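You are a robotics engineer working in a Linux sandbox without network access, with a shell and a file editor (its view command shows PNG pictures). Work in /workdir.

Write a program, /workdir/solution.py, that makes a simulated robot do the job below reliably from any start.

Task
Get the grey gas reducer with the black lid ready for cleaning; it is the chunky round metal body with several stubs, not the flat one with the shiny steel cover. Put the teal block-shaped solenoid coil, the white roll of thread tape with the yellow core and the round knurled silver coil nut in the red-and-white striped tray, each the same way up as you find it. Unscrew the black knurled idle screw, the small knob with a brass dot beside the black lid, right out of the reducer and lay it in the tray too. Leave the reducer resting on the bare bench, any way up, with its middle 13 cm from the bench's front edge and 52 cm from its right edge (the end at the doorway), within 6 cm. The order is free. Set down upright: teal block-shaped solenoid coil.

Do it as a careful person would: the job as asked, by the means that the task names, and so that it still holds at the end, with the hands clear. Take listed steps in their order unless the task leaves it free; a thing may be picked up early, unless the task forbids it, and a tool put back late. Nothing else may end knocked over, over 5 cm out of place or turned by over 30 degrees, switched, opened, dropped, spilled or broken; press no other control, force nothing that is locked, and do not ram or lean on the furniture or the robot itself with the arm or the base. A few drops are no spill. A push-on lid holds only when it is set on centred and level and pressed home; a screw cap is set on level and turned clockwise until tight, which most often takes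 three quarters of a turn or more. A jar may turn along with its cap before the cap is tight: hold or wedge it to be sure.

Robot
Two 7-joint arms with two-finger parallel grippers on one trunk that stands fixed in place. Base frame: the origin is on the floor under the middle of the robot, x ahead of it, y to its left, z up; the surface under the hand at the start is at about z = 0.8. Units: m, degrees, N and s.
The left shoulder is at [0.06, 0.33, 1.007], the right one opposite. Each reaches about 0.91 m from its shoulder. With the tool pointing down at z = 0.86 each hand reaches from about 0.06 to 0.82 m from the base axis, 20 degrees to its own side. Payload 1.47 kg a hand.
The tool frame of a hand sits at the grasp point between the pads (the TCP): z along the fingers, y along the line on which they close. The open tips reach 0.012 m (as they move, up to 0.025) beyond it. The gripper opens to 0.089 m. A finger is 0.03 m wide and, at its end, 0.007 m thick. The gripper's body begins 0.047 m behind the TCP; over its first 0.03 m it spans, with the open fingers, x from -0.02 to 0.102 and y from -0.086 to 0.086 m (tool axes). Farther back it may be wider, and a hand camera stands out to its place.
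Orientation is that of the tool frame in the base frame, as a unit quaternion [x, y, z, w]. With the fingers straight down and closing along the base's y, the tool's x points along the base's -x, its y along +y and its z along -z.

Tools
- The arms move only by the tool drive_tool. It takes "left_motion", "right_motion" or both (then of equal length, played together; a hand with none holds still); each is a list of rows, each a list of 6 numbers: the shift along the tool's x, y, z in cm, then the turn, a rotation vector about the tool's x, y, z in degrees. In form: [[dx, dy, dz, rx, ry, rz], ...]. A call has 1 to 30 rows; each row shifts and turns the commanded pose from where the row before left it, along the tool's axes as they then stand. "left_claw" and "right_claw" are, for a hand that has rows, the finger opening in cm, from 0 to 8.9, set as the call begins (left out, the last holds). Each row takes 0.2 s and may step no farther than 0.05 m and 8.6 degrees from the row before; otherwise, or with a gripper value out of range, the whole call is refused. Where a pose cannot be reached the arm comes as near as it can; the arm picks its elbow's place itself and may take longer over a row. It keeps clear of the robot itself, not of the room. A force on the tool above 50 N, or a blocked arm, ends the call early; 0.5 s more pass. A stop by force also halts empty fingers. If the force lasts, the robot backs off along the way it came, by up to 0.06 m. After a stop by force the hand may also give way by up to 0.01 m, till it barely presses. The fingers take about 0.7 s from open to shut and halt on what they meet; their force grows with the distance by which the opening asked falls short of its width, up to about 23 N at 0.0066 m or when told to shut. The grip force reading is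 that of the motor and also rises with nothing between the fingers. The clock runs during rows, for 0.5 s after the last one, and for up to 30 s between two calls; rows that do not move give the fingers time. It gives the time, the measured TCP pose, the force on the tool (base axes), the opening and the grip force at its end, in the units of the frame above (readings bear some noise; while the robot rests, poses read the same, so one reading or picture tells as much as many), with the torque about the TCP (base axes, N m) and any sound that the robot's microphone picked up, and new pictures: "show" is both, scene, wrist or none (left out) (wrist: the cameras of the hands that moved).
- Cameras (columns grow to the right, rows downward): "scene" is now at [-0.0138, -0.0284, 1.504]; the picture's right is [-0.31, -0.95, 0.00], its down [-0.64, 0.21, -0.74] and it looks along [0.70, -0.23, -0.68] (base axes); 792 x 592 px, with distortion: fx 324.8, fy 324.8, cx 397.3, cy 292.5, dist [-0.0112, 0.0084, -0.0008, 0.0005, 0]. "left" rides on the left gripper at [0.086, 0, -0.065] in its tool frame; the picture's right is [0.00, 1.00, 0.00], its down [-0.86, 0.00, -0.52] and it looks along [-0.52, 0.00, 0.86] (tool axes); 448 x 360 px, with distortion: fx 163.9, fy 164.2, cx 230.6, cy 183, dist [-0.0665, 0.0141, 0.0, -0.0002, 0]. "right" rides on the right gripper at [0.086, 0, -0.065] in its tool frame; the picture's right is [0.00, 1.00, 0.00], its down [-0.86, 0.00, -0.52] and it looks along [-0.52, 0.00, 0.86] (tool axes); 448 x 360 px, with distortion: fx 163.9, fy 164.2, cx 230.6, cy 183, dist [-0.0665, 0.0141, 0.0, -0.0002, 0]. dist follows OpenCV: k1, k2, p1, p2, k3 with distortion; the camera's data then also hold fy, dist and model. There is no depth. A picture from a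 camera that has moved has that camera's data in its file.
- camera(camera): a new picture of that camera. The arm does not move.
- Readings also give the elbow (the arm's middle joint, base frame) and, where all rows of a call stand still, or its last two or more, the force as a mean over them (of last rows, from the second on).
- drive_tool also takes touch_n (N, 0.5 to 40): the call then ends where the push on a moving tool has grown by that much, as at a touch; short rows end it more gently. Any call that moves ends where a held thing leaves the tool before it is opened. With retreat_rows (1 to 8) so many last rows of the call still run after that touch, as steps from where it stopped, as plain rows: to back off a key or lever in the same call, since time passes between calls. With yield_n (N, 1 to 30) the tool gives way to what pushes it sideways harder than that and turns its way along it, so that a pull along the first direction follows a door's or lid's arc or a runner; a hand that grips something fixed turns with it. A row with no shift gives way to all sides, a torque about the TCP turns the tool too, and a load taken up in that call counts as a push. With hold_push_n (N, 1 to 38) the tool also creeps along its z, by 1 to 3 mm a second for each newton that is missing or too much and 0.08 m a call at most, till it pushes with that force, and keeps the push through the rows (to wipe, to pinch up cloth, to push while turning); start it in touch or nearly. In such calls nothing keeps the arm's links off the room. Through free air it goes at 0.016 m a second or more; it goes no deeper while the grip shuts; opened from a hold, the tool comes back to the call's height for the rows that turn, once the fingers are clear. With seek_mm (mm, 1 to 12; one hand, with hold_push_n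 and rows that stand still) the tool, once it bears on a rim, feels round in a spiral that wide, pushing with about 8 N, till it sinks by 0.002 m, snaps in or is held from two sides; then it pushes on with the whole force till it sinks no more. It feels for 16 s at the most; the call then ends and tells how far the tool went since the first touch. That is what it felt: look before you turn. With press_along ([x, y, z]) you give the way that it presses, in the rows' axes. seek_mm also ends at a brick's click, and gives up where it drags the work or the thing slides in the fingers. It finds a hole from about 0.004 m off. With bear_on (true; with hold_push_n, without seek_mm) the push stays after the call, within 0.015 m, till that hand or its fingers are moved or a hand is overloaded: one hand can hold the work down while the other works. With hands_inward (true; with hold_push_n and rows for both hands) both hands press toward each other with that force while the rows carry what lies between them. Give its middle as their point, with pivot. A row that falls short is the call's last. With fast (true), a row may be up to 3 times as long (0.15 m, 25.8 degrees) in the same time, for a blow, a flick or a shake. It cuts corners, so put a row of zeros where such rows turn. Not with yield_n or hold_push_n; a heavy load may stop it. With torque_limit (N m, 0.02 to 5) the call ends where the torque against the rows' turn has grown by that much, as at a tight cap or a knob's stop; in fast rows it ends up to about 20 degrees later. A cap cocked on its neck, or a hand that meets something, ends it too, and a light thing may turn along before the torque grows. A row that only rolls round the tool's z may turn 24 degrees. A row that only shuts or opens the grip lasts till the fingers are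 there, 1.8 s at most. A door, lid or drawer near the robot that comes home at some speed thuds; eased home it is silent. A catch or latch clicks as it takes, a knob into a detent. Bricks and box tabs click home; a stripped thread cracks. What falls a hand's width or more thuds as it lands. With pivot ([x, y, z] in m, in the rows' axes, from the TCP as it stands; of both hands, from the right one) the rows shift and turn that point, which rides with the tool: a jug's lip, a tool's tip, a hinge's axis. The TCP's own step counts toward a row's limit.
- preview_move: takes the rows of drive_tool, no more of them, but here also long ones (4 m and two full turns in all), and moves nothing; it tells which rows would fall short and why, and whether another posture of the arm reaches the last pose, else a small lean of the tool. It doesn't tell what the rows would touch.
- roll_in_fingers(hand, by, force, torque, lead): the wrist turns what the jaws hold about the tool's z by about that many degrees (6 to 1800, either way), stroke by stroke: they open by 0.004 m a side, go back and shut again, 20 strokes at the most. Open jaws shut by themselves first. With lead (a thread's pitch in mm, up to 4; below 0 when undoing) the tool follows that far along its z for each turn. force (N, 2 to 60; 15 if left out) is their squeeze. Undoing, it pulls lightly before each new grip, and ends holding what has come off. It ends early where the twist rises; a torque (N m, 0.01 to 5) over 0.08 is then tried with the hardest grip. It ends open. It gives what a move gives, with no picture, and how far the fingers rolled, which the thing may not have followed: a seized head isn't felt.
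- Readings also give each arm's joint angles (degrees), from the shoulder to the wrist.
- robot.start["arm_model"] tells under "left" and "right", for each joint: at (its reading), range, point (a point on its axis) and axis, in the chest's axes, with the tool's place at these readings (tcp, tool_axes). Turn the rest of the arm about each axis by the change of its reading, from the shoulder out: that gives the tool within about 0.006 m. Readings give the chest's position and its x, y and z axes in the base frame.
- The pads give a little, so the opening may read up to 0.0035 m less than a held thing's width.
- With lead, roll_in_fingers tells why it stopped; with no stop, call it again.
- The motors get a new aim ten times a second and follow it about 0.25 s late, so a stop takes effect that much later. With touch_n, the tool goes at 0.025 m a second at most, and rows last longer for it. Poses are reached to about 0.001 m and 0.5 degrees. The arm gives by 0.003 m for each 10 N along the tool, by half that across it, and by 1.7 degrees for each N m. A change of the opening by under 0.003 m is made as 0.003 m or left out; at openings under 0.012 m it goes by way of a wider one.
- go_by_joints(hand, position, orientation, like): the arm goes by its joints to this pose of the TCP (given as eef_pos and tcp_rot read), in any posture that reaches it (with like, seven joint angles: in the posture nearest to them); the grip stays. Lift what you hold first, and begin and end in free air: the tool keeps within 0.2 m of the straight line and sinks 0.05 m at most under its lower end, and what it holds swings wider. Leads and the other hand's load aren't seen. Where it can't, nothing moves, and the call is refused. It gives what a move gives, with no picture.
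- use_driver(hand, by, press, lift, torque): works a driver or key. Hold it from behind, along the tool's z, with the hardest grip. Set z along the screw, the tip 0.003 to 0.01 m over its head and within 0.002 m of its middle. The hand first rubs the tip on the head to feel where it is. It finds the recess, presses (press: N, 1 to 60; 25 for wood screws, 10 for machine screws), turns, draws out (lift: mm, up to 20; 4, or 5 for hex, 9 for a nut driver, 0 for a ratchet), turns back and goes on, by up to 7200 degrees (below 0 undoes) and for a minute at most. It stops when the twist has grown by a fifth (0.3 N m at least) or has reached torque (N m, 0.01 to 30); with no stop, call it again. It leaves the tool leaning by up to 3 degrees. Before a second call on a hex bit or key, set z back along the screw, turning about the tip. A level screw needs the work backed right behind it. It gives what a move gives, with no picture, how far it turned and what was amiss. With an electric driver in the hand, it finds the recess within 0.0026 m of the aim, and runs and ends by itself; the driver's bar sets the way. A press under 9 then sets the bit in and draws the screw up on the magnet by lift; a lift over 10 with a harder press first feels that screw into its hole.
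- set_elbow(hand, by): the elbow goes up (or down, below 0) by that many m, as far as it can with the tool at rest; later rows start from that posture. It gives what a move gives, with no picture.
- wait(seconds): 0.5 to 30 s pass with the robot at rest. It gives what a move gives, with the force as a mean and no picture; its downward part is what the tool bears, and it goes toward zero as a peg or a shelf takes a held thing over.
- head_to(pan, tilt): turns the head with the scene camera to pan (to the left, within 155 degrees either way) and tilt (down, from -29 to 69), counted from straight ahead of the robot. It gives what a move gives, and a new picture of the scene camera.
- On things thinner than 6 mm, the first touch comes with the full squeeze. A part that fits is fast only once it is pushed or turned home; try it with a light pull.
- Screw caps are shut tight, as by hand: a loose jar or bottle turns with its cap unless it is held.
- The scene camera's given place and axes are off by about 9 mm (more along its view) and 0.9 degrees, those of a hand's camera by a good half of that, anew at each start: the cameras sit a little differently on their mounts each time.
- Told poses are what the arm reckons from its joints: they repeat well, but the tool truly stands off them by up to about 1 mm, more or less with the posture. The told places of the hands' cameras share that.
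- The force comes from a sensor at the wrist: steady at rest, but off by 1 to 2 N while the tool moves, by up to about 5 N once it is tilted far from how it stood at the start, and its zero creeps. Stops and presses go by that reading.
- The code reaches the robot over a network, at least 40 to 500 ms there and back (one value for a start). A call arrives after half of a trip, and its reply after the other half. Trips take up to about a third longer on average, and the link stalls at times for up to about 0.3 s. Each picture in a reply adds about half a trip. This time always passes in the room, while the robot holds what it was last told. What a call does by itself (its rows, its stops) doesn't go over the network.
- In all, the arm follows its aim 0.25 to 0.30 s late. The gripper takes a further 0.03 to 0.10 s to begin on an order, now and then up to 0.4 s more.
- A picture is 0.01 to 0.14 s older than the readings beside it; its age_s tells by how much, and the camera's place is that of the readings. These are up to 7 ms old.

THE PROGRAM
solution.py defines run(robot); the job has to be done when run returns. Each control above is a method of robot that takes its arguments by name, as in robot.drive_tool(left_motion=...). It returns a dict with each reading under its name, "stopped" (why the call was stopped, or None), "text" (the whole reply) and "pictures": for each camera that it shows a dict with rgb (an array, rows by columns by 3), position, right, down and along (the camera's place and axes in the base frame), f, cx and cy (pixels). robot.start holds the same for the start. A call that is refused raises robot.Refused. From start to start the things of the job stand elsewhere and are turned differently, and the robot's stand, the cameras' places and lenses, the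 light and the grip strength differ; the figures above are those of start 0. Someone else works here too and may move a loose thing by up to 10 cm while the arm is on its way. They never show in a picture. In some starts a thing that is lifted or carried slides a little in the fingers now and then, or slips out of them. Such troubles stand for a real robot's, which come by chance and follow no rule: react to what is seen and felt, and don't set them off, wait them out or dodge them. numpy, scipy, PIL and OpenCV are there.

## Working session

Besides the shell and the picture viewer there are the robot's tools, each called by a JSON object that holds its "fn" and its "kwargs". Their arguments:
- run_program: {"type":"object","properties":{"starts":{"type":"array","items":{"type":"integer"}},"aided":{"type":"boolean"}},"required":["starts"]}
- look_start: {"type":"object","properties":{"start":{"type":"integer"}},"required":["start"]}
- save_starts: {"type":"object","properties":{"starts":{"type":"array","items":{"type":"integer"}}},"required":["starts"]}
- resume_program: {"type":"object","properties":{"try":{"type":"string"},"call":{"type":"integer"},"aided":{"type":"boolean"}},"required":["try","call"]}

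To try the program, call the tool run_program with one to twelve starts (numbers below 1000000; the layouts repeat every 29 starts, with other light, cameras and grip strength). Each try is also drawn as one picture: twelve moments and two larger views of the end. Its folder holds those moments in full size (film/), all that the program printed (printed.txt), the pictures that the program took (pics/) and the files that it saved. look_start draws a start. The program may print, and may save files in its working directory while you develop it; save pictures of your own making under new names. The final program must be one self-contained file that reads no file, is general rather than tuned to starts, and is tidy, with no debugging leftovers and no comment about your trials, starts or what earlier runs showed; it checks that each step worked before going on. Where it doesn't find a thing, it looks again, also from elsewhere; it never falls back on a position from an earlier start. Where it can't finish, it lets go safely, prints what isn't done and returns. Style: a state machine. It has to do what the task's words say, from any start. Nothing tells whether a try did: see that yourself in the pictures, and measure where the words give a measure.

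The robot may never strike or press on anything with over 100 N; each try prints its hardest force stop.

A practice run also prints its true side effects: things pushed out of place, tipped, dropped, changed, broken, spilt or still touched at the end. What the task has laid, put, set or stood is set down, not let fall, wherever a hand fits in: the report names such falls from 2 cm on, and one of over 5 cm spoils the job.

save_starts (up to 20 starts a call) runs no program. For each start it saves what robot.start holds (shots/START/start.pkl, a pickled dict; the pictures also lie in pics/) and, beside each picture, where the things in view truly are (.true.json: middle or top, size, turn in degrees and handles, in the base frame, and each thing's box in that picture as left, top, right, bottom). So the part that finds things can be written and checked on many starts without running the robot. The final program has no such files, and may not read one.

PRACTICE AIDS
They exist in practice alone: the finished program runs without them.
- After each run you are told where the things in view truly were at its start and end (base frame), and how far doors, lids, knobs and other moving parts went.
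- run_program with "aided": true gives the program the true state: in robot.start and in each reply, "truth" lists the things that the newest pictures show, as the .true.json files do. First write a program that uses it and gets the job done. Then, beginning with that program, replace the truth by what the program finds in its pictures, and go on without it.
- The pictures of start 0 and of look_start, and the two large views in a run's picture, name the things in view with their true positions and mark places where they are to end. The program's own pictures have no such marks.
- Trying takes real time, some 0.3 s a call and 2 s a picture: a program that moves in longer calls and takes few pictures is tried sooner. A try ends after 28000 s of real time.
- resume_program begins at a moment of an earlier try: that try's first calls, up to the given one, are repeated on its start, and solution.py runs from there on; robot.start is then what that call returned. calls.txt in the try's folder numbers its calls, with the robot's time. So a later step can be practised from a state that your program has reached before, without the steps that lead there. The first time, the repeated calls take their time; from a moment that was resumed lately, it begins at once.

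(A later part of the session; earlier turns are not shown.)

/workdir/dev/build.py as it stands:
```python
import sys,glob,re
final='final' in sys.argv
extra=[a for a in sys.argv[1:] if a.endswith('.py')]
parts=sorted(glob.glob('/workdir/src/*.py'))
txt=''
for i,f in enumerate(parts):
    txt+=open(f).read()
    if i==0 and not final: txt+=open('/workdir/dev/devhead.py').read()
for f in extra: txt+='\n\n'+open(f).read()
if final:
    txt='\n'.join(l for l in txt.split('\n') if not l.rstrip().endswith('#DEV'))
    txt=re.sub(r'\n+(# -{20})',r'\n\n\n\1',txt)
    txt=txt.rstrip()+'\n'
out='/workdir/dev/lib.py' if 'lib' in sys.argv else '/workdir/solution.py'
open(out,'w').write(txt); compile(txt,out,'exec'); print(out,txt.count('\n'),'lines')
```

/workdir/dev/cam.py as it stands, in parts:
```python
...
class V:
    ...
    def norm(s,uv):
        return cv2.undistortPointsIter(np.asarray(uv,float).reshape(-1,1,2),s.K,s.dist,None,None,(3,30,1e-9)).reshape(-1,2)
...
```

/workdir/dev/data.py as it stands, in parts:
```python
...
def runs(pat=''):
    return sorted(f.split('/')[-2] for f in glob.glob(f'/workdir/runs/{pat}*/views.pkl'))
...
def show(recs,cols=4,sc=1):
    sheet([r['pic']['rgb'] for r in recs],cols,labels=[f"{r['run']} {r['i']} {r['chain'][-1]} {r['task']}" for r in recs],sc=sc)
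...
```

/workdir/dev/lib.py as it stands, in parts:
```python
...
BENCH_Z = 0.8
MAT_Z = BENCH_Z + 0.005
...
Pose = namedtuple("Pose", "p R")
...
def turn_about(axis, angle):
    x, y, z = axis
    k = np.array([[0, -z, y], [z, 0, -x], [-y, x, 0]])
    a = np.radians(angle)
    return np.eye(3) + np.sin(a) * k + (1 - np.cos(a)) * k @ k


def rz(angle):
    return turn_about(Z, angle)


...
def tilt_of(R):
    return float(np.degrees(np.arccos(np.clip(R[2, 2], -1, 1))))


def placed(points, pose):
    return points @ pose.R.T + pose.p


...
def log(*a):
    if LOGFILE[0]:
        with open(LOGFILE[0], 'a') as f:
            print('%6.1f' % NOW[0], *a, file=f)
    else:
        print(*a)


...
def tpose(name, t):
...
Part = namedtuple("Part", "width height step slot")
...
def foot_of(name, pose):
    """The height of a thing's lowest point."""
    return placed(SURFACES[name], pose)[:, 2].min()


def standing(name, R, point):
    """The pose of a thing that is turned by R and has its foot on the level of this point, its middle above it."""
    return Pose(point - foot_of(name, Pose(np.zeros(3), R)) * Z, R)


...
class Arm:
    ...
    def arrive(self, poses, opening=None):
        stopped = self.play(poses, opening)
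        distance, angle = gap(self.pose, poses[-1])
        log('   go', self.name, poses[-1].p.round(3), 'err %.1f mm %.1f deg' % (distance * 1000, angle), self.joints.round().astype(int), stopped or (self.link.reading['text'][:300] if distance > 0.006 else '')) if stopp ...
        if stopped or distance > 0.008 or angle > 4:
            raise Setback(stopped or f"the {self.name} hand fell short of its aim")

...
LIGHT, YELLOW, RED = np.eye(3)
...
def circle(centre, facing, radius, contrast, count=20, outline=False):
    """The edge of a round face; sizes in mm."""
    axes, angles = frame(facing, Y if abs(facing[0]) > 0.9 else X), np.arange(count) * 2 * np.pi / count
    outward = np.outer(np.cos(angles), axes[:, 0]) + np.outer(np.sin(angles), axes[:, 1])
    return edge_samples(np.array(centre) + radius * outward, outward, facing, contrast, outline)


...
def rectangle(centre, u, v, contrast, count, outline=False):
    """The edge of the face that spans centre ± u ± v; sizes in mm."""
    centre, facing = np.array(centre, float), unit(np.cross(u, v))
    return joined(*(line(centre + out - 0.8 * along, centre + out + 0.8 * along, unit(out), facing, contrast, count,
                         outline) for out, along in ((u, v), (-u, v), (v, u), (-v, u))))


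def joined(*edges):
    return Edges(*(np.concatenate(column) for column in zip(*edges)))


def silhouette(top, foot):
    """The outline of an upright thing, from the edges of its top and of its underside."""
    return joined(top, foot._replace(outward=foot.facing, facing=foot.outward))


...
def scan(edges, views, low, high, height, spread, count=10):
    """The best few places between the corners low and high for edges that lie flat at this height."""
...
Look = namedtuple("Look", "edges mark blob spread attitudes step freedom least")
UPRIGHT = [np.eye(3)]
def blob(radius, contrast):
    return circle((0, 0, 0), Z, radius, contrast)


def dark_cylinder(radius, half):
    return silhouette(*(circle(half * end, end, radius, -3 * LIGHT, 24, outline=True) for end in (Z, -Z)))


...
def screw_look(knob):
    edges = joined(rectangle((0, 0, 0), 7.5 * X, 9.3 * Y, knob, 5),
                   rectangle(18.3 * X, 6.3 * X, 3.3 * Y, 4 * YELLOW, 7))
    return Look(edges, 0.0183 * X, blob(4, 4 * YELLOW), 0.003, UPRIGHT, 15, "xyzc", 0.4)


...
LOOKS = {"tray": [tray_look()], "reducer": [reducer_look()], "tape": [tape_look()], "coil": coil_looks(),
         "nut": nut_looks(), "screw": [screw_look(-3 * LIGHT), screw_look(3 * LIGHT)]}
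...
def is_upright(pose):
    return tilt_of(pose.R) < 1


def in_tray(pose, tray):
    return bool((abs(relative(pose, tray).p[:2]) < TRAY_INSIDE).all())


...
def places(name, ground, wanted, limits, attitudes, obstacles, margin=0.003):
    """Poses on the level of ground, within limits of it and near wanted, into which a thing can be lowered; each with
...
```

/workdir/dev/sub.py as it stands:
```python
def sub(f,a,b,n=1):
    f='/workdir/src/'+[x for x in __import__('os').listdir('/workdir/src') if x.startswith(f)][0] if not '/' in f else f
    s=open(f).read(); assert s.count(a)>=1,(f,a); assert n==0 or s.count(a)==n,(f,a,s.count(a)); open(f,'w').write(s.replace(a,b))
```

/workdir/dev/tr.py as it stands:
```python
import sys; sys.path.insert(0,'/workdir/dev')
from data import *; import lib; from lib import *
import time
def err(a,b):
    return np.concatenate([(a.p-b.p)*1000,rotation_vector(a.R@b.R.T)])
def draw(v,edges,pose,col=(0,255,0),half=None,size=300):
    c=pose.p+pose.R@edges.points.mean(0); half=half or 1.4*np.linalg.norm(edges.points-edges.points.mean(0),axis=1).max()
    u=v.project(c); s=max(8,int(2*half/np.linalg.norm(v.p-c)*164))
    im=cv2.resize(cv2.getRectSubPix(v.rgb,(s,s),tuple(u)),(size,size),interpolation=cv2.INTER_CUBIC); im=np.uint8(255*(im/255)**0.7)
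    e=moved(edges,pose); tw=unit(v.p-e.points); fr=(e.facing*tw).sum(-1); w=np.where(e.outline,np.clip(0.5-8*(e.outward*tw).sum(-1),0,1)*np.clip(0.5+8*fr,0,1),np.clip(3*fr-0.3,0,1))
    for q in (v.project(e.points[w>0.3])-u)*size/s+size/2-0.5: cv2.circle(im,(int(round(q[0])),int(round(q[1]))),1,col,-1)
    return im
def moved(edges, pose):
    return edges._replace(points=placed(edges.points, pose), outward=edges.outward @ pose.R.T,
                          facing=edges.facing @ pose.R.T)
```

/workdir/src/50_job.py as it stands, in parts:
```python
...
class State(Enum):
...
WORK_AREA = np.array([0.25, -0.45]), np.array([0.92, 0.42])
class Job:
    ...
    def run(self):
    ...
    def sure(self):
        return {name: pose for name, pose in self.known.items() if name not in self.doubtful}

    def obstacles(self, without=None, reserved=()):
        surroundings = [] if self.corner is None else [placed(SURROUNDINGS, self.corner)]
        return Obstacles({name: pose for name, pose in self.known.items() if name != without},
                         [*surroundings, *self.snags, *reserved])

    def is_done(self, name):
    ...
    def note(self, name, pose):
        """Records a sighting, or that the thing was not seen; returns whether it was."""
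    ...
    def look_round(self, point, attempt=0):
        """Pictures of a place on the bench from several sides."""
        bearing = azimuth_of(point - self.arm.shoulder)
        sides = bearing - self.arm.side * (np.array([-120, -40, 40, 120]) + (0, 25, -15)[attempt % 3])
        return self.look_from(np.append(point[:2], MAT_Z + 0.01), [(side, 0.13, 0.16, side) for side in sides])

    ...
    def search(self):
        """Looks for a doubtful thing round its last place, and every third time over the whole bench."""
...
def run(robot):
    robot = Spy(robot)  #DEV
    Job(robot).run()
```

```bash
cd /workdir; cp -r src old/src_048; python3 - <<'EOF'
import sys; sys.path.insert(0,'dev')
from sub import sub
sub('05', '''"screw": Part(0.0186, 0.0186, 90, (0.046, -0.016))}''', '''"screw": Part(0.0186, 0.0186, 90, (0.054, -0.020))}''')
sub('10', '''    def arrive(self, poses, opening=None):''', '''    def arrive(self, poses, opening=None, slack=0.008):''')
sub('10', '''if stopped or distance > 0.008 or angle > 4:''', '''if stopped or distance > slack or angle > 4:''')
sub('50', '''        leg = 3 if hold.name == "reducer" else len(way)  # if the reducer slips, the fingers would drag it by a stub
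        for first in range(0, len(way), leg):
            arm.arrive(way[first:first + leg])
''', '''        # The arm sags under the reducer, and if that slips, the fingers would drag it on by a stub.
        leg, slack = (3, 0.02) if hold.name == "reducer" else (len(way), 0.008)
        for first in range(0, len(way), leg):
            arm.arrive(way[first:first + leg], slack=slack)
''')
sub('35', '''def dark_cylinder(radius, half):
    return silhouette(*(circle(half * end, end, radius, -3 * LIGHT, 24, outline=True) for end in (Z, -Z)))
''', '''def cylinder(axis, radius, half, contrast):
    return silhouette(*(circle(half * end, end, radius, contrast, 24, outline=True) for end in (axis, -axis)))
''')
sub('35', '''dark_cylinder(11, 6.5)''', '''cylinder(Z, 11, 6.5, -3 * LIGHT)''')
sub('35', '''dark_cylinder(9.0, 6.5)''', '''cylinder(Z, 9.0, 6.5, -3 * LIGHT)''')
sub('35', '''def screw_look(knob):
    edges = joined(rectangle((0, 0, 0), 7.5 * X, 9.3 * Y, knob, 5),
                   rectangle(18.3 * X, 6.3 * X, 3.3 * Y, 4 * YELLOW, 7))
    return Look(edges, 0.0183 * X, blob(4, 4 * YELLOW), 0.003, UPRIGHT, 15, "xyzc", 0.4)
''', '''def screw_looks(knob):
    """Lying, or standing on its knob, which has the given contrast to the ground."""
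    lying = joined(rectangle((0, 0, 0), 7.5 * X, 9.3 * Y, knob, 5),
                   rectangle(18.3 * X, 6.3 * X, 3.3 * Y, 4 * YELLOW, 7))
    shaft = [rectangle(18.3 * X + 3 * side, 6.3 * X, 3 * np.cross(side, X), 4 * YELLOW, 5, outline=True)
             for side in (Y, Z, -Y, -Z)]
    on_end, brass = joined(cylinder(X, 9.3, 7, knob), *shaft), blob(4, 4 * YELLOW)
    return [Look(lying, 0.0183 * X, brass, 0.003, UPRIGHT, 15, "xyzc", 0.4),
            Look(on_end, 0.0183 * X, brass, 0.003, [turn_about(Y, -90)], 360, "xyz", 0.45)]
''')
sub('35', '''"screw": [screw_look(-3 * LIGHT), screw_look(3 * LIGHT)]}''', '''"screw": screw_looks(-3 * LIGHT) + screw_looks(3 * LIGHT)}''')
EOF
python3 dev/build.py lib; cat dev/devhead.py | head -120
```

```text
/workdir/dev/lib.py 1666 lines

import pickle as _pickle
import sys as _sys
TRUTH = {}
NOW = [0.0]
LAST = [None]
LOGFILE = [None]
NAMES = {'teal solenoid coil': 'coil', 'thread tape spool': 'tape', 'knurled coil nut': 'nut', 'striped card tray': 'tray',
         'black-lidded gas reducer': 'reducer', 'black knurled idle screw': 'screw'}
np.set_printoptions(suppress=True, linewidth=200)


def log(*a):
    if LOGFILE[0]:
        with open(LOGFILE[0], 'a') as f:
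            print('%6.1f' % NOW[0], *a, file=f)
    else:
        print(*a)


def dev_reply(r):
    NOW[0] = r.get('time_s', NOW[0])
    if 'time_s' in r:
        LAST[0] = r
    if r.get('sound'):
        log('SOUND', r['sound'])
    for t in r.get('truth', []) or []:
        if 'centre' in t and 'yaw' in t and 'bolt' not in t['name']:
            n = NAMES.get(t['name'], t['name'])
            old = TRUTH.get(n)
            if old is not None and not (n in ('screw', 'reducer') and np.linalg.norm(np.subtract(old['centre'], t['centre'])) < 0.006) and (np.linalg.norm(np.subtract(old['centre'], t['centre'])) > 0.004 or abs(wrap(old['yaw'] - t['yaw'])) > 5 or abs(old['tilt'] - t['tilt']) > 4):
                log('   ~', n, old['centre'], old['yaw'], old['tilt'], '->', t['centre'], t['yaw'], t['tilt'])
            TRUTH[n] = t


class Spy:
    def __init__(self, robot, quiet=False):
        self._r = robot
        self.n = 0
        LOGFILE[0] = None if quiet else 'log.txt'
        dev_reply(robot.start)

    def __getattr__(self, k):
        return getattr(self._r, k)

    def camera(self, **k):
        r = self._r.camera(**k)
        self.n += 1
        dev_reply(r)
        f, chain, job = _sys._getframe(1), [], None
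        while f is not None and f.f_code.co_name != 'run':
            chain.append(f.f_code.co_name)
            f = f.f_back
        job = f.f_locals.get('self') if f is not None else None
        h = k['camera']
        rec = dict(cam=h, chain=chain, task=getattr(job, 'task', None), time=NOW[0], truth=dict(TRUTH),
                   seen=[NAMES.get(t['name'], t['name']) for t in r.get('truth', []) or []],
                   pic={a: b for a, b in r['pictures'][h].items()}, reading={a: b for a, b in LAST[0].items() if a.startswith(h)})
        rec['pic']['rgb'] = None
        rec['png'] = cv2.imencode('.png', np.ascontiguousarray(r['pictures'][h]['rgb']))[1].tobytes()
        with open('views.pkl', 'ab') as out:
            _pickle.dump(rec, out)
        return r



def tpose(name, t):
    c = np.array(t['centre'], float)
    if name == 'tray':
        return Pose(np.append(c[:2], 0.8), rz(wrap(t['yaw'] - 90, 180) + 90))
    if name == 'reducer':
        return Pose(c, rz(t['yaw']) @ turn_about((1, 0, 0), -t['tilt']))
    if name == 'coil' and t['tilt'] < 10:
        yaw = t['yaw'] - 90
        c[2] = np.mean(t['foot_top_z'])
        return Pose(c - 0.0055 * level(yaw), rz(yaw))
    if name in ('tape', 'nut'):
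        c[2] = np.mean(t['foot_top_z'])
    return Pose(c, np.eye(3))


def versus(name, pose):
    t = TRUTH.get(name)
    if t is None:
        return 'at %s yaw %.0f tilt %.0f' % (pose.p.round(3), azimuth_of(pose.R[:, 0]), tilt_of(pose.R))
    T = tpose(name, t)
    p = placed(0.009 * X, pose) if name == 'screw' else pose.p
    e = (p - T.p) * 1000
    return '%serr %s yaw %.1f tilt %.0f/%d' % ('BAD ' if np.linalg.norm(e) > 4.5 else '', e.round(1), 0 if name in ('tape', 'nut', 'screw') else wrap(azimuth_of(pose.R[:, 0]) - azimuth_of(T.R[:, 0])), tilt_of(pose.R), t['tilt'])


def dev_seen(name, best, notes, n):
    rival = max([q for q in notes if q[0] and (best is None or np.linalg.norm(q[3].p - best.p) > 0.012)], key=lambda q: q[1], default=None)
    rival = 'rival %.2f/%.0f at %s' % (rival[1], rival[2], rival[3].p.round(3)) if rival else ''
    if best is None:
        log('   missed', name, n, 'views', rival, 'truth', TRUTH.get(name, {}).get('centre'))
    else:
        q = next(q for q in notes if q[3] is best)
        log('   saw', name, n, 'views %.2f/%.0f' % (q[1], q[2]), versus(name, best), rival)


def dev_carry(job, way):
    pass
```

```bash
cd /workdir; cat > dev/e31.py <<'EOF'
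# the screw is out; each time it lies in the tray it is stood on its knob somewhere on the bench and forgotten
_init = Job.__init__
def _i(self, robot):
    _init(self, robot)
    self.screw_is_out = True
    self.standing = None
    self.rng = np.random.default_rng(int(robot.start['time_s'] * 10))
Job.__init__ = _i
_ch, _tg, _sd, _pd = Job.choose, Job.targets, Job.set_down, Job.pending
def _choose(self):
    if self.corner is not None and self.is_done('screw') and self.counts['stood'] < 3 and not self.hold and not self.doubtful:
        self.counts['stood'] += 1
        self.counts['tray missed'] = 9
        self.standing = np.array([self.rng.uniform(0.52, 0.66), self.rng.uniform(-0.12, 0.04), MAT_Z])
        self.task = 'screw'
        self.tries['screw'] = 0
        log('   STAND IT AT', self.standing.round(3))
        return State.APPROACH_PART
    return _ch(self)
def _targets(self, name, on_bench, lying=None):
    if self.standing is not None and name == 'screw':
        return places(name, Pose(self.standing, np.eye(3)), (0, 0), (0.05, 0.05), [rz(t) @ turn_about(Y, -90) for t in range(0, 360, 30)], self.obstacles(name), 0.015)
    return _tg(self, name, on_bench, lying)
def _set_down(self):
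    r = _sd(self)
    if self.standing is not None and not self.hold:
        self.standing = None
        self.counts['tray missed'] = 0
        self.known['screw'] = Pose(self.known['screw'].p + [*self.rng.uniform(-0.03, 0.03, 2), 0], np.eye(3))
        self.doubtful.add('screw')
        log('   STOOD')
    return r
Job.choose, Job.targets, Job.set_down = _choose, _targets, _set_down
Job.pending = lambda self: [t for t in _pd(self) if t != 'reducer']
EOF
python3 dev/build.py dev/e31.py
for s in 201 202 205 208 209 211; do t=$(grep -E "GRIP_REDUCER" runs/048_start$s/log.txt | head -1 | awk '{print $1}'); echo $s $t; grep -E "\b$t\b" runs/048_start$s/calls.txt | cut -c1-80; done
```

```text
/workdir/solution.py 1702 lines
201 578.6
284 578.6 s drive_tool
202 527.2
284 527.2 s drive_tool
205 537.2
283 537.2 s drive_tool
208 505.6
284 505.6 s drive_tool
285 505.6 s camera
209 496.6
282 496.6 s drive_tool
211 515.6
283 515.6 s drive_tool
284 515.6 s camera
```

{"fn": "resume_program", "kwargs": {"try": "048_start201", "call": 284, "aided": true}}

```text
start 201: the program ran to its end; ended at 737 s after 56 calls; force stops 0; side effects: none; picture: runs/049_start201/film.png
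truly, at the start (base frame, m): teal solenoid coil middle [0.595, -0.052, 0.825], turned -125.0 degrees; striped card tray top [0.41, -0.12, 0.802], turned -90.0 degrees; thread tape spool middle [0.569, 0.125, 0.813], turned 106.0 degrees; knurled coil nut middle [0.655, -0.11, 0.811], turned -90.0 degrees; black-lidded gas reducer middle [0.733, 0.032, 0.857], turned 168.0 degrees; bench front strip top [0.41, 0.23, 0.8], turned -90.0 degrees; striped card tray middle [0.41, -0.12, 0.81], turned -90.0 degrees; black knurled idle screw middle [0.657, 0.019, 0.912], turned 168.0 degrees; hex key middle [0.575, -0.181, 0.807], turned -88.0 degrees
truly, at the end (base frame, m): teal solenoid coil middle [0.413, -0.169, 0.824], turned 180.0 degrees; striped card tray top [0.41, -0.12, 0.802], turned -90.0 degrees; thread tape spool middle [0.412, -0.118, 0.812], turned 104.0 degrees; knurled coil nut middle [0.399, -0.065, 0.81], turned -91.0 degrees; black-lidded gas reducer middle [0.729, 0.032, 0.857], turned 169.0 degrees; bench front strip top [0.41, 0.23, 0.8], turned -90.0 degrees; cotton waste wad middle [0.622, 0.708, 0.82]
truly, parts that move: pliers jaw turns from 0 (shut) to 32 (open) degrees: 0 at the start, 0 to 0 on the way, 0 at the end
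```

```bash
cd /workdir; cut -c1-190 runs/049_start201/log.txt
```

```text
 578.6 SURVEY 
 607.7    calib 952 1364 [ 3.41  8.36  8.17 -0.15 -0.35 -0.09]
 607.7    saw tray 8 views 0.69/456 err [ 2.4 -0.4 -0.6] yaw -0.1 tilt 0/0 rival 0.42/301 at [0.645 0.228 0.798]
 607.7    saw reducer 8 views 0.73/352 err [ 1.1  0.  -0.6] yaw 0.7 tilt 61/61 rival 0.39/99 at [0.59  0.078 0.86 ]
 607.7    saw tape 8 views 0.82/314 err [ 0.2 -0.  -1.3] yaw 0.0 tilt 2/0 rival 0.33/50 at [ 0.894 -0.233  0.836]
 607.7    saw coil 8 views 0.66/350 err [-0.1 -1.2 -0.4] yaw 0.1 tilt 3/0 rival 0.24/121 at [ 0.39  -0.177  0.822]
 607.7    saw nut 8 views 0.50/161 BAD err [35.1 -1.4 -2.4] yaw 0.0 tilt 0/0 rival 0.58/106 at [0.901 0.277 0.803]
 607.7    saw screw 8 views 0.45/153 BAD err [  7.7 -15.2  -0.4] yaw 0.0 tilt 0/90 rival 0.61/120 at [ 0.874 -0.242  0.826]
 607.7    corner [ 0.28  -0.399  0.8  ] 0.0 0.7 0.71
 607.7 CHOOSE 
 607.7    STAND IT AT [ 0.591 -0.105  0.805]
 607.7 APPROACH_PART screw
 607.7    POSTPONE screw
 607.7 CHOOSE screw
 607.7    STAND IT AT [ 0.617 -0.082  0.805]
 607.7 APPROACH_PART screw
 607.7    POSTPONE screw
 607.7 CHOOSE screw
 607.7    STAND IT AT [ 0.559 -0.072  0.805]
 607.7 APPROACH_PART screw
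 607.7    POSTPONE screw
 607.7 CHOOSE screw
 607.7 INSPECT screw
 655.9    saw tray 4 views 0.68/276 err [ 3.1  0.1 -0.9] yaw -0.2 tilt 0/0 
 655.9    saw tape 4 views 0.78/186 err [ 0.3 -0.3 -0.4] yaw 0.0 tilt 0/0 
 655.9    saw coil 4 views 0.65/218 err [-0.3 -0.7 -0.6] yaw -1.3 tilt 1/0 
 655.9    missed nut 4 views rival 0.38/69 at [ 0.436 -0.068  0.804] truth [0.399, -0.065, 0.81]
 655.9    missed screw 4 views rival 0.37/52 at [ 0.444 -0.087  0.811] truth [0.43, -0.068, 0.813]
 655.9 CHOOSE screw
 655.9 SEARCH screw
 678.6    saw screw 4 views 0.63/124 err [ 0.7 -1.3 -0.8] yaw 0.0 tilt 0/90 rival 0.41/80 at [ 0.447 -0.074  0.812]
 678.6 CHOOSE screw
 678.6 SEARCH screw
 701.8    missed nut 4 views rival 0.41/42 at [ 0.455 -0.222  0.805] truth [0.399, -0.065, 0.81]
 701.8 CHOOSE screw
 701.8 SEARCH screw
 723.7    saw nut 4 views 0.68/125 err [ 0.   0.3 -1.1] yaw 0.0 tilt 0/0 rival 0.36/50 at [ 0.388 -0.214  0.806]
 723.7 CHOOSE screw
 723.7 FINISH screw
 723.7    unwind [ -56.   42.  106.  132.  -52.   66. -103.]
 737.0    go right [ 0.429 -0.588  1.097] err 2.7 mm 0.1 deg [ -4  -7 -29 102  -3  84   2] 
```

```bash
cd /workdir; cat > dev/e31.py <<'EOF'
# the screw is out; each time it lies in the tray it is stood on its knob somewhere on the bench and forgotten
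_init = Job.__init__
def _i(self, robot):
    _init(self, robot)
    self.screw_is_out = True
    self.standing, self.stage = None, 0
    self.rng = np.random.default_rng(int(robot.start['time_s'] * 10))
Job.__init__ = _i
_ch, _tg, _sd, _pd, _sv = Job.choose, Job.targets, Job.set_down, Job.pending, Job.survey
def _survey(self):
    r = _sv(self)
    views = self.look_round(self.known['tray'].p)
    for n in ('screw', 'nut'):
        self.known.pop(n, None)
    for n in ('screw', 'nut'):
        self.note(n, search(n, views, self.known['tray'].p[:2] - 0.1, self.known['tray'].p[:2] + 0.1, self.sure()))
    return r
def _choose(self):
    if self.corner is not None and not self.hold and not self.doubtful:
        if self.is_done('screw') and self.counts['stood'] < 3 and self.stage == 0:
            self.counts['stood'] += 1
            self.counts['tray missed'] = 9
            self.standing = np.array([self.rng.uniform(0.50, 0.66), self.rng.uniform(-0.12, 0.06), MAT_Z])
            self.task, self.stage = 'screw', 1
            self.tries['screw'] = 0
            log('   STAND IT AT', self.standing.round(3))
            return State.APPROACH_PART
        if self.stage == 2:
            self.stage = 3
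            return State.APPROACH_PART
    return _ch(self)
def _targets(self, name, on_bench, lying=None):
    if self.stage and name == 'screw':
        return places(name, Pose(self.standing, np.eye(3)), (0, 0), (0.05, 0.05), [rz(t) @ turn_about(Y, -90 * (self.stage == 3)) for t in range(0, 360, 30)], self.obstacles(name), 0.03 if self.stage == 1 else 0.015)
    return _tg(self, name, on_bench, lying)
def _set_down(self):
    r = _sd(self)
    if self.stage == 1 and not self.hold:
        self.stage = 2
    elif self.stage == 3 and not self.hold:
        self.stage = 0
        self.counts['tray missed'] = 0
        self.known['screw'] = Pose(self.known['screw'].p + [*self.rng.uniform(-0.03, 0.03, 2), 0], np.eye(3))
        self.doubtful.add('screw')
        log('   STOOD')
    return r
Job.choose, Job.targets, Job.set_down, Job.survey = _choose, _targets, _set_down, _survey
Job.pending = lambda self: [t for t in _pd(self) if t != 'reducer']
EOF
python3 dev/build.py dev/e31.py
```

```text
/workdir/solution.py 1716 lines
```

{"fn": "resume_program", "kwargs": {"try": "048_start201", "call": 284, "aided": true}}

```text
start 201: the program ran to its end; ended at 776 s after 65 calls; force stops 0; side effects: none; picture: runs/050_start201/film.png
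truly, at the start (base frame, m): teal solenoid coil middle [0.595, -0.052, 0.825], turned -125.0 degrees; striped card tray top [0.41, -0.12, 0.802], turned -90.0 degrees; thread tape spool middle [0.569, 0.125, 0.813], turned 106.0 degrees; knurled coil nut middle [0.655, -0.11, 0.811], turned -90.0 degrees; black-lidded gas reducer middle [0.733, 0.032, 0.857], turned 168.0 degrees; bench front strip top [0.41, 0.23, 0.8], turned -90.0 degrees; striped card tray middle [0.41, -0.12, 0.81], turned -90.0 degrees; black knurled idle screw middle [0.657, 0.019, 0.912], turned 168.0 degrees; hex key middle [0.575, -0.181, 0.807], turned -88.0 degrees
truly, at the end (base frame, m): teal solenoid coil middle [0.413, -0.169, 0.824], turned 180.0 degrees; striped card tray top [0.41, -0.12, 0.802], turned -90.0 degrees; thread tape spool middle [0.412, -0.118, 0.812], turned 104.0 degrees; knurled coil nut middle [0.399, -0.065, 0.81], turned -91.0 degrees; black-lidded gas reducer middle [0.729, 0.032, 0.857], turned 169.0 degrees; bench front strip top [0.41, 0.23, 0.8], turned -90.0 degrees; cotton waste wad middle [0.622, 0.708, 0.82]
Not done: the idle screw does not lie in the tray.
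```

```bash
cd /workdir; cut -c1-190 runs/050_start201/log.txt
```

```text
 578.6 SURVEY 
 607.7    calib 1013 1507 [ 3.13  8.37  8.19 -0.2  -0.32 -0.11]
 607.7    saw tray 8 views 0.66/438 err [ 2.7 -0.3  0. ] yaw -0.1 tilt 0/0 rival 0.42/293 at [0.645 0.227 0.799]
 607.7    saw reducer 8 views 0.73/351 err [ 0.8 -0.3 -0.2] yaw 0.7 tilt 61/61 rival 0.39/98 at [0.59  0.078 0.86 ]
 607.7    saw tape 8 views 0.78/297 err [ 0.6  0.2 -1.1] yaw 0.0 tilt 1/0 rival 0.53/26 at [0.924 0.019 0.82 ]
 607.7    saw coil 8 views 0.66/354 err [-0.2 -1.1 -0.1] yaw -0.5 tilt 3/0 rival 0.23/122 at [ 0.389 -0.176  0.822]
 607.7    saw nut 8 views 0.77/260 err [ 0.8  0.7 -0.3] yaw 0.0 tilt 0/0 rival 0.56/103 at [0.904 0.283 0.799]
 607.7    saw screw 8 views 0.75/260 err [ 0.1 -1.4 -1.6] yaw 0.0 tilt 0/90 rival 0.61/120 at [ 0.875 -0.242  0.825]
 607.7    corner [ 0.28  -0.399  0.8  ] 0.0 0.65 0.67
 655.7    saw screw 4 views 0.64/126 err [ 0.1 -2.4 -0.4] yaw 0.0 tilt 0/90 rival 0.39/77 at [ 0.446 -0.07   0.812]
 655.7    saw nut 4 views 0.70/129 err [ 0.6  0.  -0.8] yaw 0.0 tilt 0/0 rival 0.29/53 at [ 0.455 -0.208  0.811]
 655.7 CHOOSE 
 655.7    STAND IT AT [ 0.581 -0.104  0.805]
 655.7 APPROACH_PART screw
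 655.7    plan left [ 0.425 -0.072  0.833] heading 30 lean 45 w 0.034 open 0.042 bench loose
 689.7    calib 651 1144 [-0.99  3.46 -3.7   0.23  0.33 -0.21]
 694.5    saw screw 1 views 0.73/38 err [ 0.  -0.8 -0.4] yaw 0.0 tilt 0/90 
 694.5 PICK_PART screw
 696.5    saw screw 1 views 0.75/40 err [-0.  -1.  -0.4] yaw 0.0 tilt 0/90 
 702.9    width 0.0335 [-1.77 -0.31  0.72]
 702.9 CARRY screw
 702.9    carry bench foot 0.838 heading 30 slot [  17. -169.   14.]
 707.1    ~ screw [0.43, -0.068, 0.813] -1.0 90 -> [0.582, -0.112, 0.848] -1.0 90
 707.1 SET_DOWN screw
 710.7    ~ screw [0.582, -0.112, 0.848] -1.0 90 -> [0.581, -0.112, 0.814] -2.0 90
 710.7    down True [-0.2 -0.2 -1. ] [-1.8 -0.5  0.7] 0.0335
 714.5    saw screw 1 views 0.63/33 err [-0.4 -0.5  0.3] yaw 0.0 tilt 0/90 
 714.5 CHOOSE screw
 714.5 APPROACH_PART screw
 714.5    POSTPONE screw
 714.5 CHOOSE screw
 714.5 APPROACH_PART screw
 714.5    POSTPONE screw
 714.5 CHOOSE screw
 714.5 APPROACH_PART screw
 714.5    POSTPONE screw
 714.5 CHOOSE screw
 714.5 APPROACH_PART screw
 714.5    POSTPONE screw
 714.5 CHOOSE screw
 714.5 APPROACH_PART screw
 714.5    POSTPONE screw
 714.5 CHOOSE screw
 714.5 APPROACH_PART screw
 714.5    POSTPONE screw
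 714.5 CHOOSE screw
 714.5 APPROACH_PART screw
 714.5    POSTPONE screw
 714.5 CHOOSE screw
 714.5 APPROACH_PART screw
 714.5    POSTPONE screw
 714.5 CHOOSE screw
 714.5 APPROACH_PART screw
 714.5    POSTPONE screw
 714.5 CHOOSE screw
 714.5 INSPECT screw
 767.3    saw tray 4 views 0.61/245 err [ 3.2 -0.  -0.6] yaw -0.2 tilt 0/0 
 767.3    saw tape 4 views 0.72/171 err [ 0.6 -0.4 -0.4] yaw 0.0 tilt 1/0 
 767.3    saw coil 4 views 0.63/212 err [-0.2 -0.8 -0.5] yaw -1.0 tilt 2/0 
 767.3    saw nut 4 views 0.74/135 err [ 0.5  0.2 -1. ] yaw 0.0 tilt 0/0 
 767.3 CHOOSE screw
 767.3 FINISH screw
```

```bash
cd /workdir; cat > dev/t43.py <<'EOF'
from tr import *
recs=views('049_start201')
for r in recs: print(r['i'], r['time'], r['chain'][-1])
def rank(name, li, vs, low, high, true):
    look=LOOKS[name][li]
    att=look.attitudes[0]
    height = placed(look.mark, standing(name, att, (BENCH_Z + 0.003) * Z))[2]
    marks=scan(look.blob, vs, low, high, height, look.spread, count=200)
    d=[np.linalg.norm(m[:2]-true) for m in marks]
    return len(marks), int(np.argmin(d)), round(min(d)*1000,1)
nut=np.array([0.399,-0.065]); scr=np.array([0.43,-0.068])
groups=[recs[:8]]+[recs[i:i+4] for i in range(8,len(recs),4)]
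for g in groups:
    vs=[r['v'] for r in g]
    area=WORK_AREA if len(g)==8 else (nut-0.2,nut+0.2)
    print(g[0]['time'], 'nut', rank('nut',0,vs,*area,nut), rank('nut',1,vs,*area,nut), 'screw', rank('screw',0,vs,*area,scr+[-0.009,0]))
show(recs[8:],4)
EOF
cd dev; python3 t43.py
```

```text
   calib 952 1364 [ 3.41  8.36  8.17 -0.15 -0.35 -0.09]
0 589.5 survey
1 591.8 survey
2 594.7 survey
3 597.3 survey
4 599.8 survey
5 602.0 survey
6 604.4 survey
7 607.7 survey
8 643.2 inspect
9 647.4 inspect
10 651.7 inspect
11 655.9 inspect
12 666.1 search
13 670.2 search
14 674.4 search
15 678.6 search
16 689.3 search
17 693.5 search
18 697.6 search
19 701.8 search
20 711.3 search
21 715.4 search
22 719.6 search
23 723.7 search
589.5 nut (200, 24, np.float64(0.6)) (200, 11, np.float64(5.2)) screw (200, 1, np.float64(14.1))
643.2 nut (114, 0, np.float64(1.2)) (117, 7, np.float64(4.7)) screw (95, 92, np.float64(12.0))
666.1 nut (116, 0, np.float64(1.2)) (100, 9, np.float64(2.3)) screw (80, 61, np.float64(13.2))
689.3 nut (123, 0, np.float64(1.2)) (109, 11, np.float64(2.3)) screw (107, 50, np.float64(15.3))
711.3 nut (122, 1, np.float64(1.2)) (110, 7, np.float64(2.3)) screw (115, 81, np.float64(10.6))
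```

View /workdir/dev/m.png

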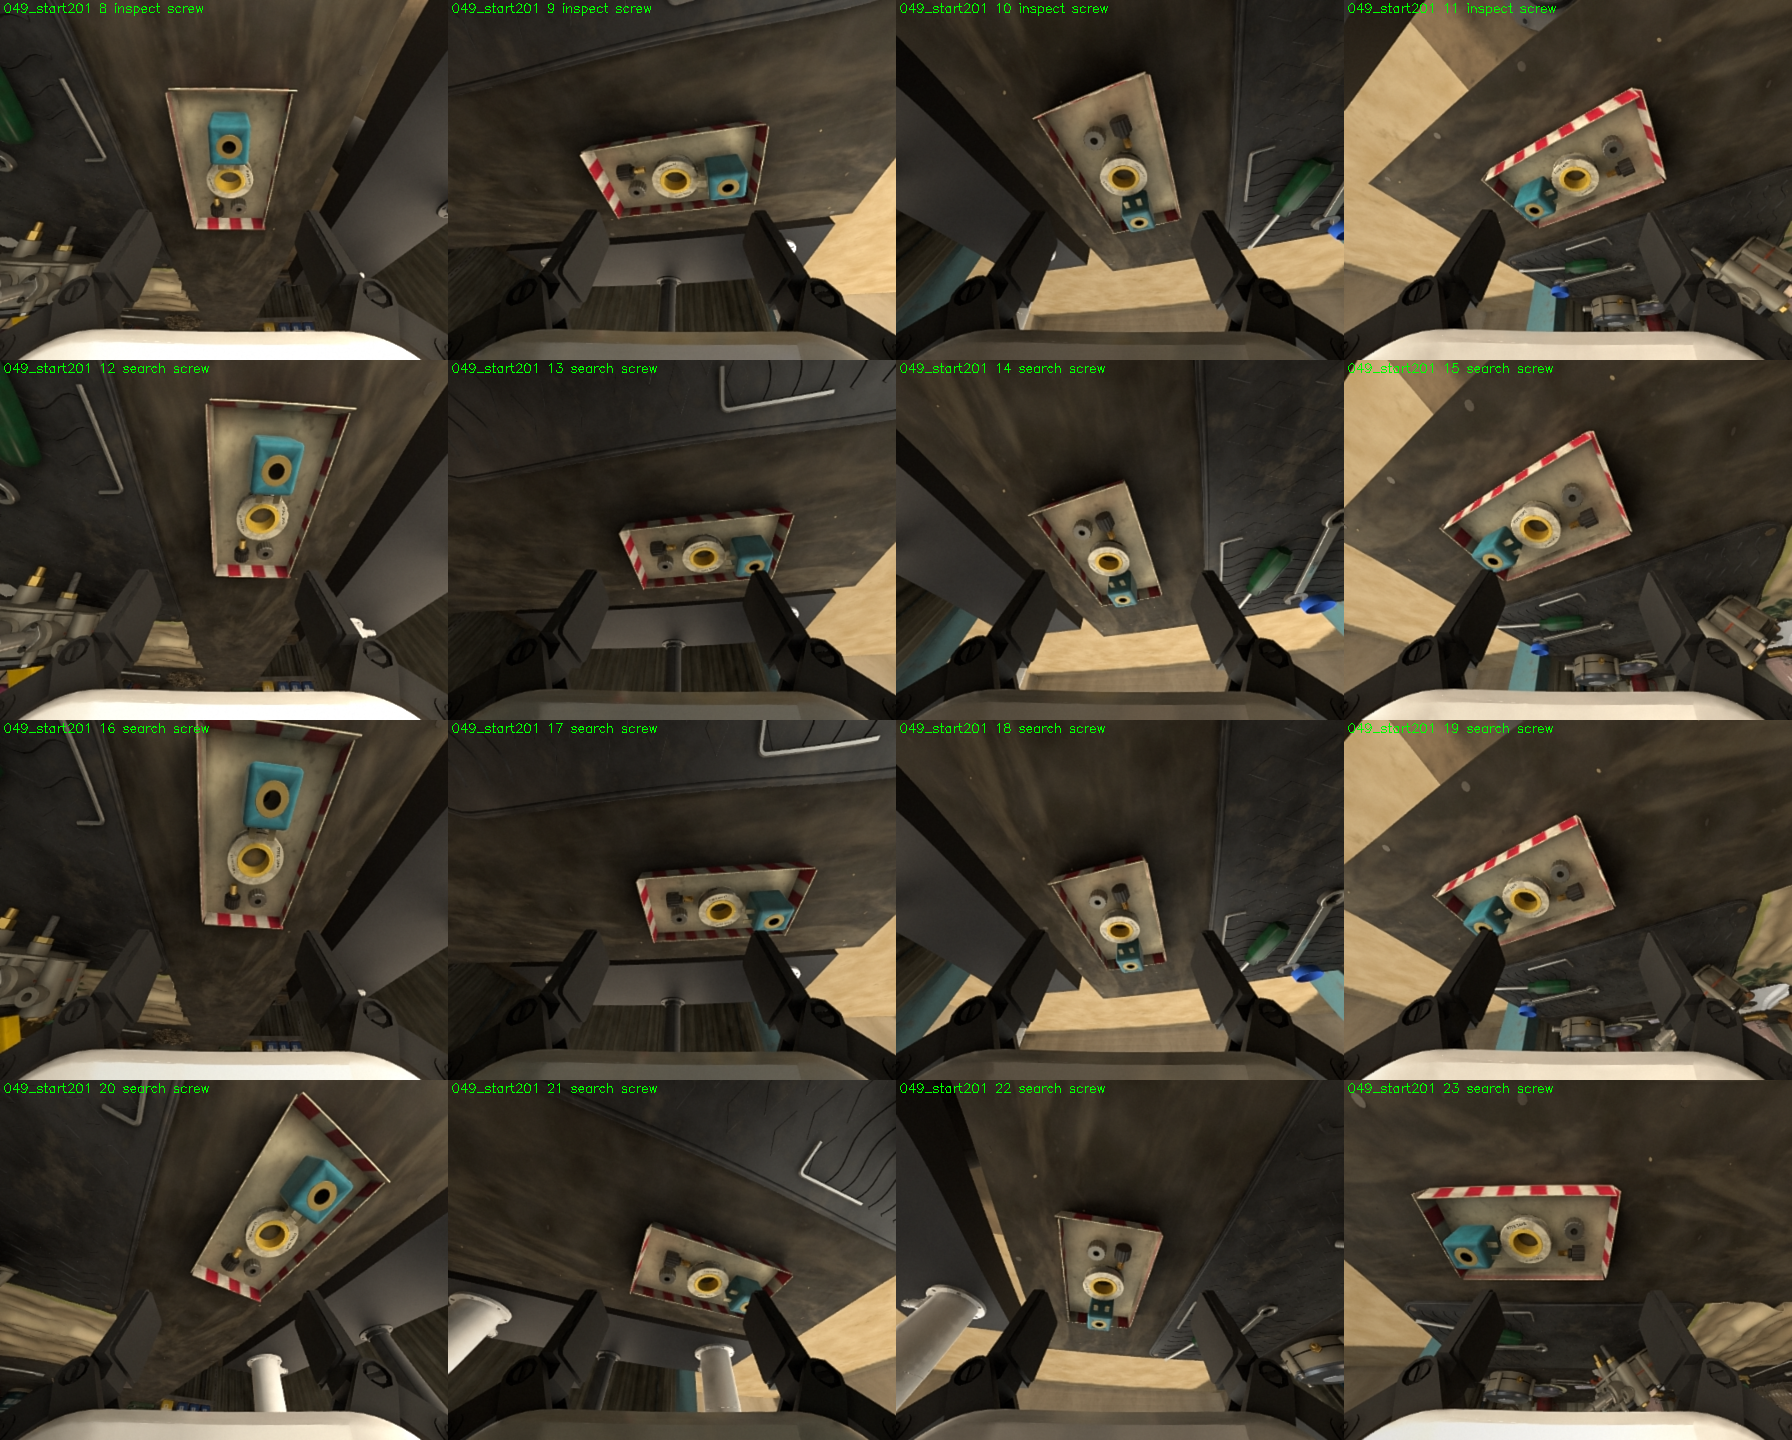

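```bash
cd /workdir; nproc; cat > dev/t44.py <<'EOF'
from tr import *
import multiprocessing as mp, sys
lib.log=lambda *a: None
NOTES=[]
def seen(name,best,notes,n): NOTES.append((best,notes))
lib.dev_seen=seen
def one(run):
    try: recs=views(run)
    except Exception as e: return []
    ins=[r for r in recs if r['chain'][-1]=='inspect' and 'look_round' in r['chain']][-4:]
    if len(ins)<4 or 'screw' not in ins[-1]['truth']: return []
    T=ins[-1]['truth']; vs=[r['v'] for r in ins]
    if any(n not in T for n in ('tray','tape','coil','nut')): return []
    others={n:tpose(n,T[n]) for n in ('tray','tape','coil')}
    out=[]
    for name in ('nut','screw'):
        c=np.array(T[name]['centre'])
        t=time.time(); p=search(name,vs,c[:2]-0.19,c[:2]+0.21,others); t=time.time()-t
        best,notes=NOTES[-1]
        q=next((q for q in notes if q[3] is best),None)
        e=None if p is None else np.linalg.norm((placed(0.009*X,p) if name=='screw' else p.p)-c)*1000
        out.append((run,name,e,None if q is None else (round(q[1],2),round(q[2])),round(t,1),None if p is None else round(tilt_of(p.R)),T[name]['tilt']))
    return out
if __name__=='__main__':
    rs=[r for r in runs() if int(r[:3])>=int(sys.argv[1])]
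    res=[x for o in mp.Pool(8).map(one,rs,1) for x in o]
    for name in ('nut','screw'):
        a=[x for x in res if x[1]==name]
        print(name,len(a),'ok',sum(x[2] is not None and x[2]<5 for x in a),'time',np.mean([x[4] for x in a]))
        for x in a:
            if x[2] is None or x[2]>=5 or (name=='screw' and x[5]!=0): print('  ',x)
EOF
cd dev; time OMP_NUM_THREADS=1 python3 t44.py 30
```

```text
2
nut 23 ok 23 time 2.0043478260869563
screw 23 ok 22 time 4.765217391304348
   ('048_start200', 'screw', np.float64(3.3475737482535965), (0.66, 123), 5.3, 90, 180)
   ('050_start201', 'screw', np.float64(8.631669401298549), (0.49, 77), 1.1, 0, 90)
real	0m37.807s
user	1m7.474s
sys	0m4.338s
```

```bash
cd /workdir; cat > dev/t45.py <<'EOF'
from tr import *
import multiprocessing as mp, sys
lib.log=lambda *a: None
top=6.5*Z
hole=circle(top,Z,3.7,-3*LIGHT)
VAR={'old':(blob(11,-3*LIGHT),0,0.004),'hole+blob4':(joined(hole,blob(11,-3*LIGHT)),0.0065,0.004),'hole+blob3':(joined(hole,blob(11,-3*LIGHT)),0.0065,0.003),
     'hole+blob2':(joined(hole,blob(12,-3*LIGHT)),0.0065,0.002)}
def one(run):
    try: recs=views(run)
    except Exception as e: return []
    ins=[r for r in recs if r['chain'][-1]=='inspect' and 'look_round' in r['chain']][-4:]
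    if len(ins)<4 or 'nut' not in ins[-1]['truth']: return []
    groups=[(ins,None)]
    if run[:3] in ('049','050'): groups+=[(recs[:8],WORK_AREA)]
    if run[:3]=='049': groups+=[(recs[i:i+4],None) for i in (12,16,20)]
    out=[]
    for g,area in groups:
        c=np.array(g[-1]['truth']['nut']['centre']); vs=[r['v'] for r in g]
        row=[]
        for k,(b,h,sp) in VAR.items():
            marks=scan(b,vs,*(area or (c[:2]-0.19,c[:2]+0.21)),BENCH_Z+0.003+0.0065+h,sp,count=200)
            d=np.array([np.linalg.norm(m[:2]-c[:2]) for m in marks])
            row.append(int(np.argmax(d<0.006)) if (d<0.006).any() else 999)
        out.append((run,len(g),row))
    return out
if __name__=='__main__':
    rs=[r for r in runs() if int(r[:3])>=int(sys.argv[1])]
    print(list(VAR))
    for o in mp.Pool(2).map(one,rs,1):
        for x in o: print(x)
EOF
cd dev; time OMP_NUM_THREADS=1 python3 t45.py 25
```

```text
['old', 'hole+blob4', 'hole+blob3', 'hole+blob2']
('025_start29', 4, [999, 11, 10, 1])
('025_start30', 4, [5, 3, 1, 0])
('025_start31', 4, [8, 12, 3, 1])
('025_start32', 4, [3, 7, 6, 0])
('025_start33', 4, [5, 6, 3, 1])
('025_start34', 4, [7, 5, 5, 2])
('025_start35', 4, [4, 4, 3, 1])
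('025_start36', 4, [8, 7, 5, 1])
('025_start37', 4, [7, 9, 6, 1])
('025_start38', 4, [12, 11, 10, 1])
('026_start18', 4, [999, 999, 999, 999])
('026_start30', 4, [999, 999, 999, 999])
('026_start34', 4, [999, 999, 91, 999])
('026_start35', 4, [999, 999, 999, 999])
('027_start26', 4, [999, 999, 999, 999])
('027_start27', 4, [999, 999, 90, 999])
('027_start28', 4, [999, 81, 56, 999])
('027_start39', 4, [999, 999, 999, 999])
('034_start107', 4, [999, 5, 2, 1])
('040_start115', 4, [3, 12, 8, 3])
('040_start12', 4, [8, 10, 12, 6])
('040_start20', 4, [5, 6, 4, 1])
('040_start3', 4, [5, 9, 6, 4])
('043_start12', 4, [8, 10, 13, 5])
('044_start20', 4, [4, 4, 1, 0])
('045_start20', 4, [5, 4, 5, 0])
('046_start20', 4, [4, 4, 5, 0])
('048_start200', 4, [999, 4, 4, 4])
('048_start201', 4, [4, 5, 4, 1])
('048_start202', 4, [9, 14, 10, 2])
('048_start203', 4, [999, 4, 2, 1])
('048_start204', 4, [999, 3, 3, 0])
('048_start205', 4, [8, 5, 4, 1])
('048_start206', 4, [8, 8, 7, 3])
('048_start207', 4, [4, 4, 3, 1])
('048_start208', 4, [3, 4, 2, 1])
('048_start209', 4, [5, 3, 2, 0])
('048_start210', 4, [5, 4, 4, 0])
('048_start211', 4, [8, 7, 8, 1])
('049_start201', 4, [5, 6, 5, 1])
('049_start201', 8, [11, 9, 4, 0])
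('049_start201', 4, [9, 10, 14, 1])
('049_start201', 4, [9, 16, 20, 1])
('049_start201', 4, [6, 10, 24, 2])
('050_start201', 4, [2, 2, 2, 1])
('050_start201', 8, [9, 5, 3, 0])
real	0m13.308s
user	0m21.740s
sys	0m3.258s
```

```bash
cd /workdir; python3 - <<'EOF'
import sys; sys.path.insert(0,'dev')
from sub import sub
sub('35', '''            Look(dark, np.zeros(3), blob(11, -3 * LIGHT), 0.004, UPRIGHT, 360, "xyz", 0.45)]''', '''            Look(dark, top / 1000, joined(hole, blob(12, -3 * LIGHT)), 0.002, UPRIGHT, 360, "xyz", 0.45)]''')
sub('50', '''        return is_upright(pose) and in_tray(pose, sure["tray"]) and foot_of(name, pose) < BENCH_Z + 0.011''', '''        right_way_up = name == "screw" or is_upright(pose)
        return right_way_up and in_tray(pose, sure["tray"]) and foot_of(name, pose) < BENCH_Z + 0.011''')
EOF
cat >> dev/e31.py <<'EOF'
_pg = part_grasps
JOB = []
def part_grasps(name, pose, loose, arms, obstacles):
    if JOB and JOB[0].stage == 3:
        pose = Pose(pose.p, pose.R @ turn_about(Y, 1.2))
    return _pg(name, pose, loose, arms, obstacles)
_run = Job.run
def _r(self):
    JOB.append(self)
    _run(self)
Job.run = _r
EOF
python3 dev/build.py lib; python3 dev/build.py dev/e31.py; cd dev; OMP_NUM_THREADS=1 python3 t44.py 25
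```

```text
/workdir/dev/lib.py 1667 lines
/workdir/solution.py 1728 lines
nut 41 ok 40 time 2.048780487804878
   ('027_start26', 'nut', np.float64(213.04794208111994), (0.46, 30), 2.1, 0, 0)
screw 41 ok 32 time 5.1658536585365855
   ('026_start18', 'screw', np.float64(130.49999059963451), (0.47, 53), 5.1, 0, 61)
   ('026_start30', 'screw', np.float64(122.11790941614586), (0.4, 56), 5.5, 0, 61)
   ('026_start34', 'screw', np.float64(127.45136858285636), (0.46, 50), 5.8, 0, 61)
   ('026_start35', 'screw', np.float64(134.17291765344078), (0.46, 50), 5.4, 0, 61)
   ('027_start26', 'screw', None, None, 5.5, None, 61)
   ('027_start27', 'screw', None, None, 5.3, None, 61)
   ('027_start28', 'screw', np.float64(123.40623126747113), (0.4, 55), 5.7, 0, 61)
   ('027_start39', 'screw', np.float64(125.53152176183261), (0.44, 51), 5.4, 0, 61)
   ('048_start200', 'screw', np.float64(3.3475737482535965), (0.66, 123), 6.0, 90, 180)
   ('050_start201', 'screw', np.float64(8.631669401298549), (0.49, 77), 3.5, 0, 90)
```

{"fn": "resume_program", "kwargs": {"try": "048_start208", "call": 284, "aided": true}}

```text
start 208: the program ran to its end; ended at 634 s after 52 calls; force stops 0; side effects: none; picture: runs/051_start208/film.png
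truly, at the start (base frame, m): teal solenoid coil middle [0.595, -0.102, 0.825], turned -125.0 degrees; striped card tray top [0.41, -0.17, 0.802], turned -90.0 degrees; thread tape spool middle [0.571, 0.049, 0.813], turned -84.0 degrees; knurled coil nut middle [0.655, -0.16, 0.811], turned -90.0 degrees; black-lidded gas reducer middle [0.733, -0.018, 0.857], turned 168.0 degrees; bench front strip top [0.41, 0.18, 0.8], turned -90.0 degrees; striped card tray middle [0.41, -0.17, 0.81], turned -90.0 degrees; black knurled idle screw middle [0.657, -0.031, 0.912], turned 168.0 degrees; hex key middle [0.575, -0.231, 0.807], turned -88.0 degrees; green screwdriver middle [0.612, -0.316, 0.817], turned -107.0 degrees
truly, at the end (base frame, m): teal solenoid coil middle [0.413, -0.22, 0.824], turned 180.0 degrees; striped card tray top [0.41, -0.17, 0.802], turned -90.0 degrees; thread tape spool middle [0.411, -0.174, 0.812], turned -56.0 degrees; knurled coil nut middle [0.398, -0.113, 0.81], turned -91.0 degrees; black-lidded gas reducer middle [0.729, -0.017, 0.857], turned 169.0 degrees; bench front strip top [0.41, 0.18, 0.8], turned -90.0 degrees; cotton waste wad middle [0.622, 0.658, 0.82]
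truly, parts that move: pliers jaw turns from 0 (shut) to 32 (open) degrees: 0 at the start, 0 to 0 on the way, 0 at the end
```

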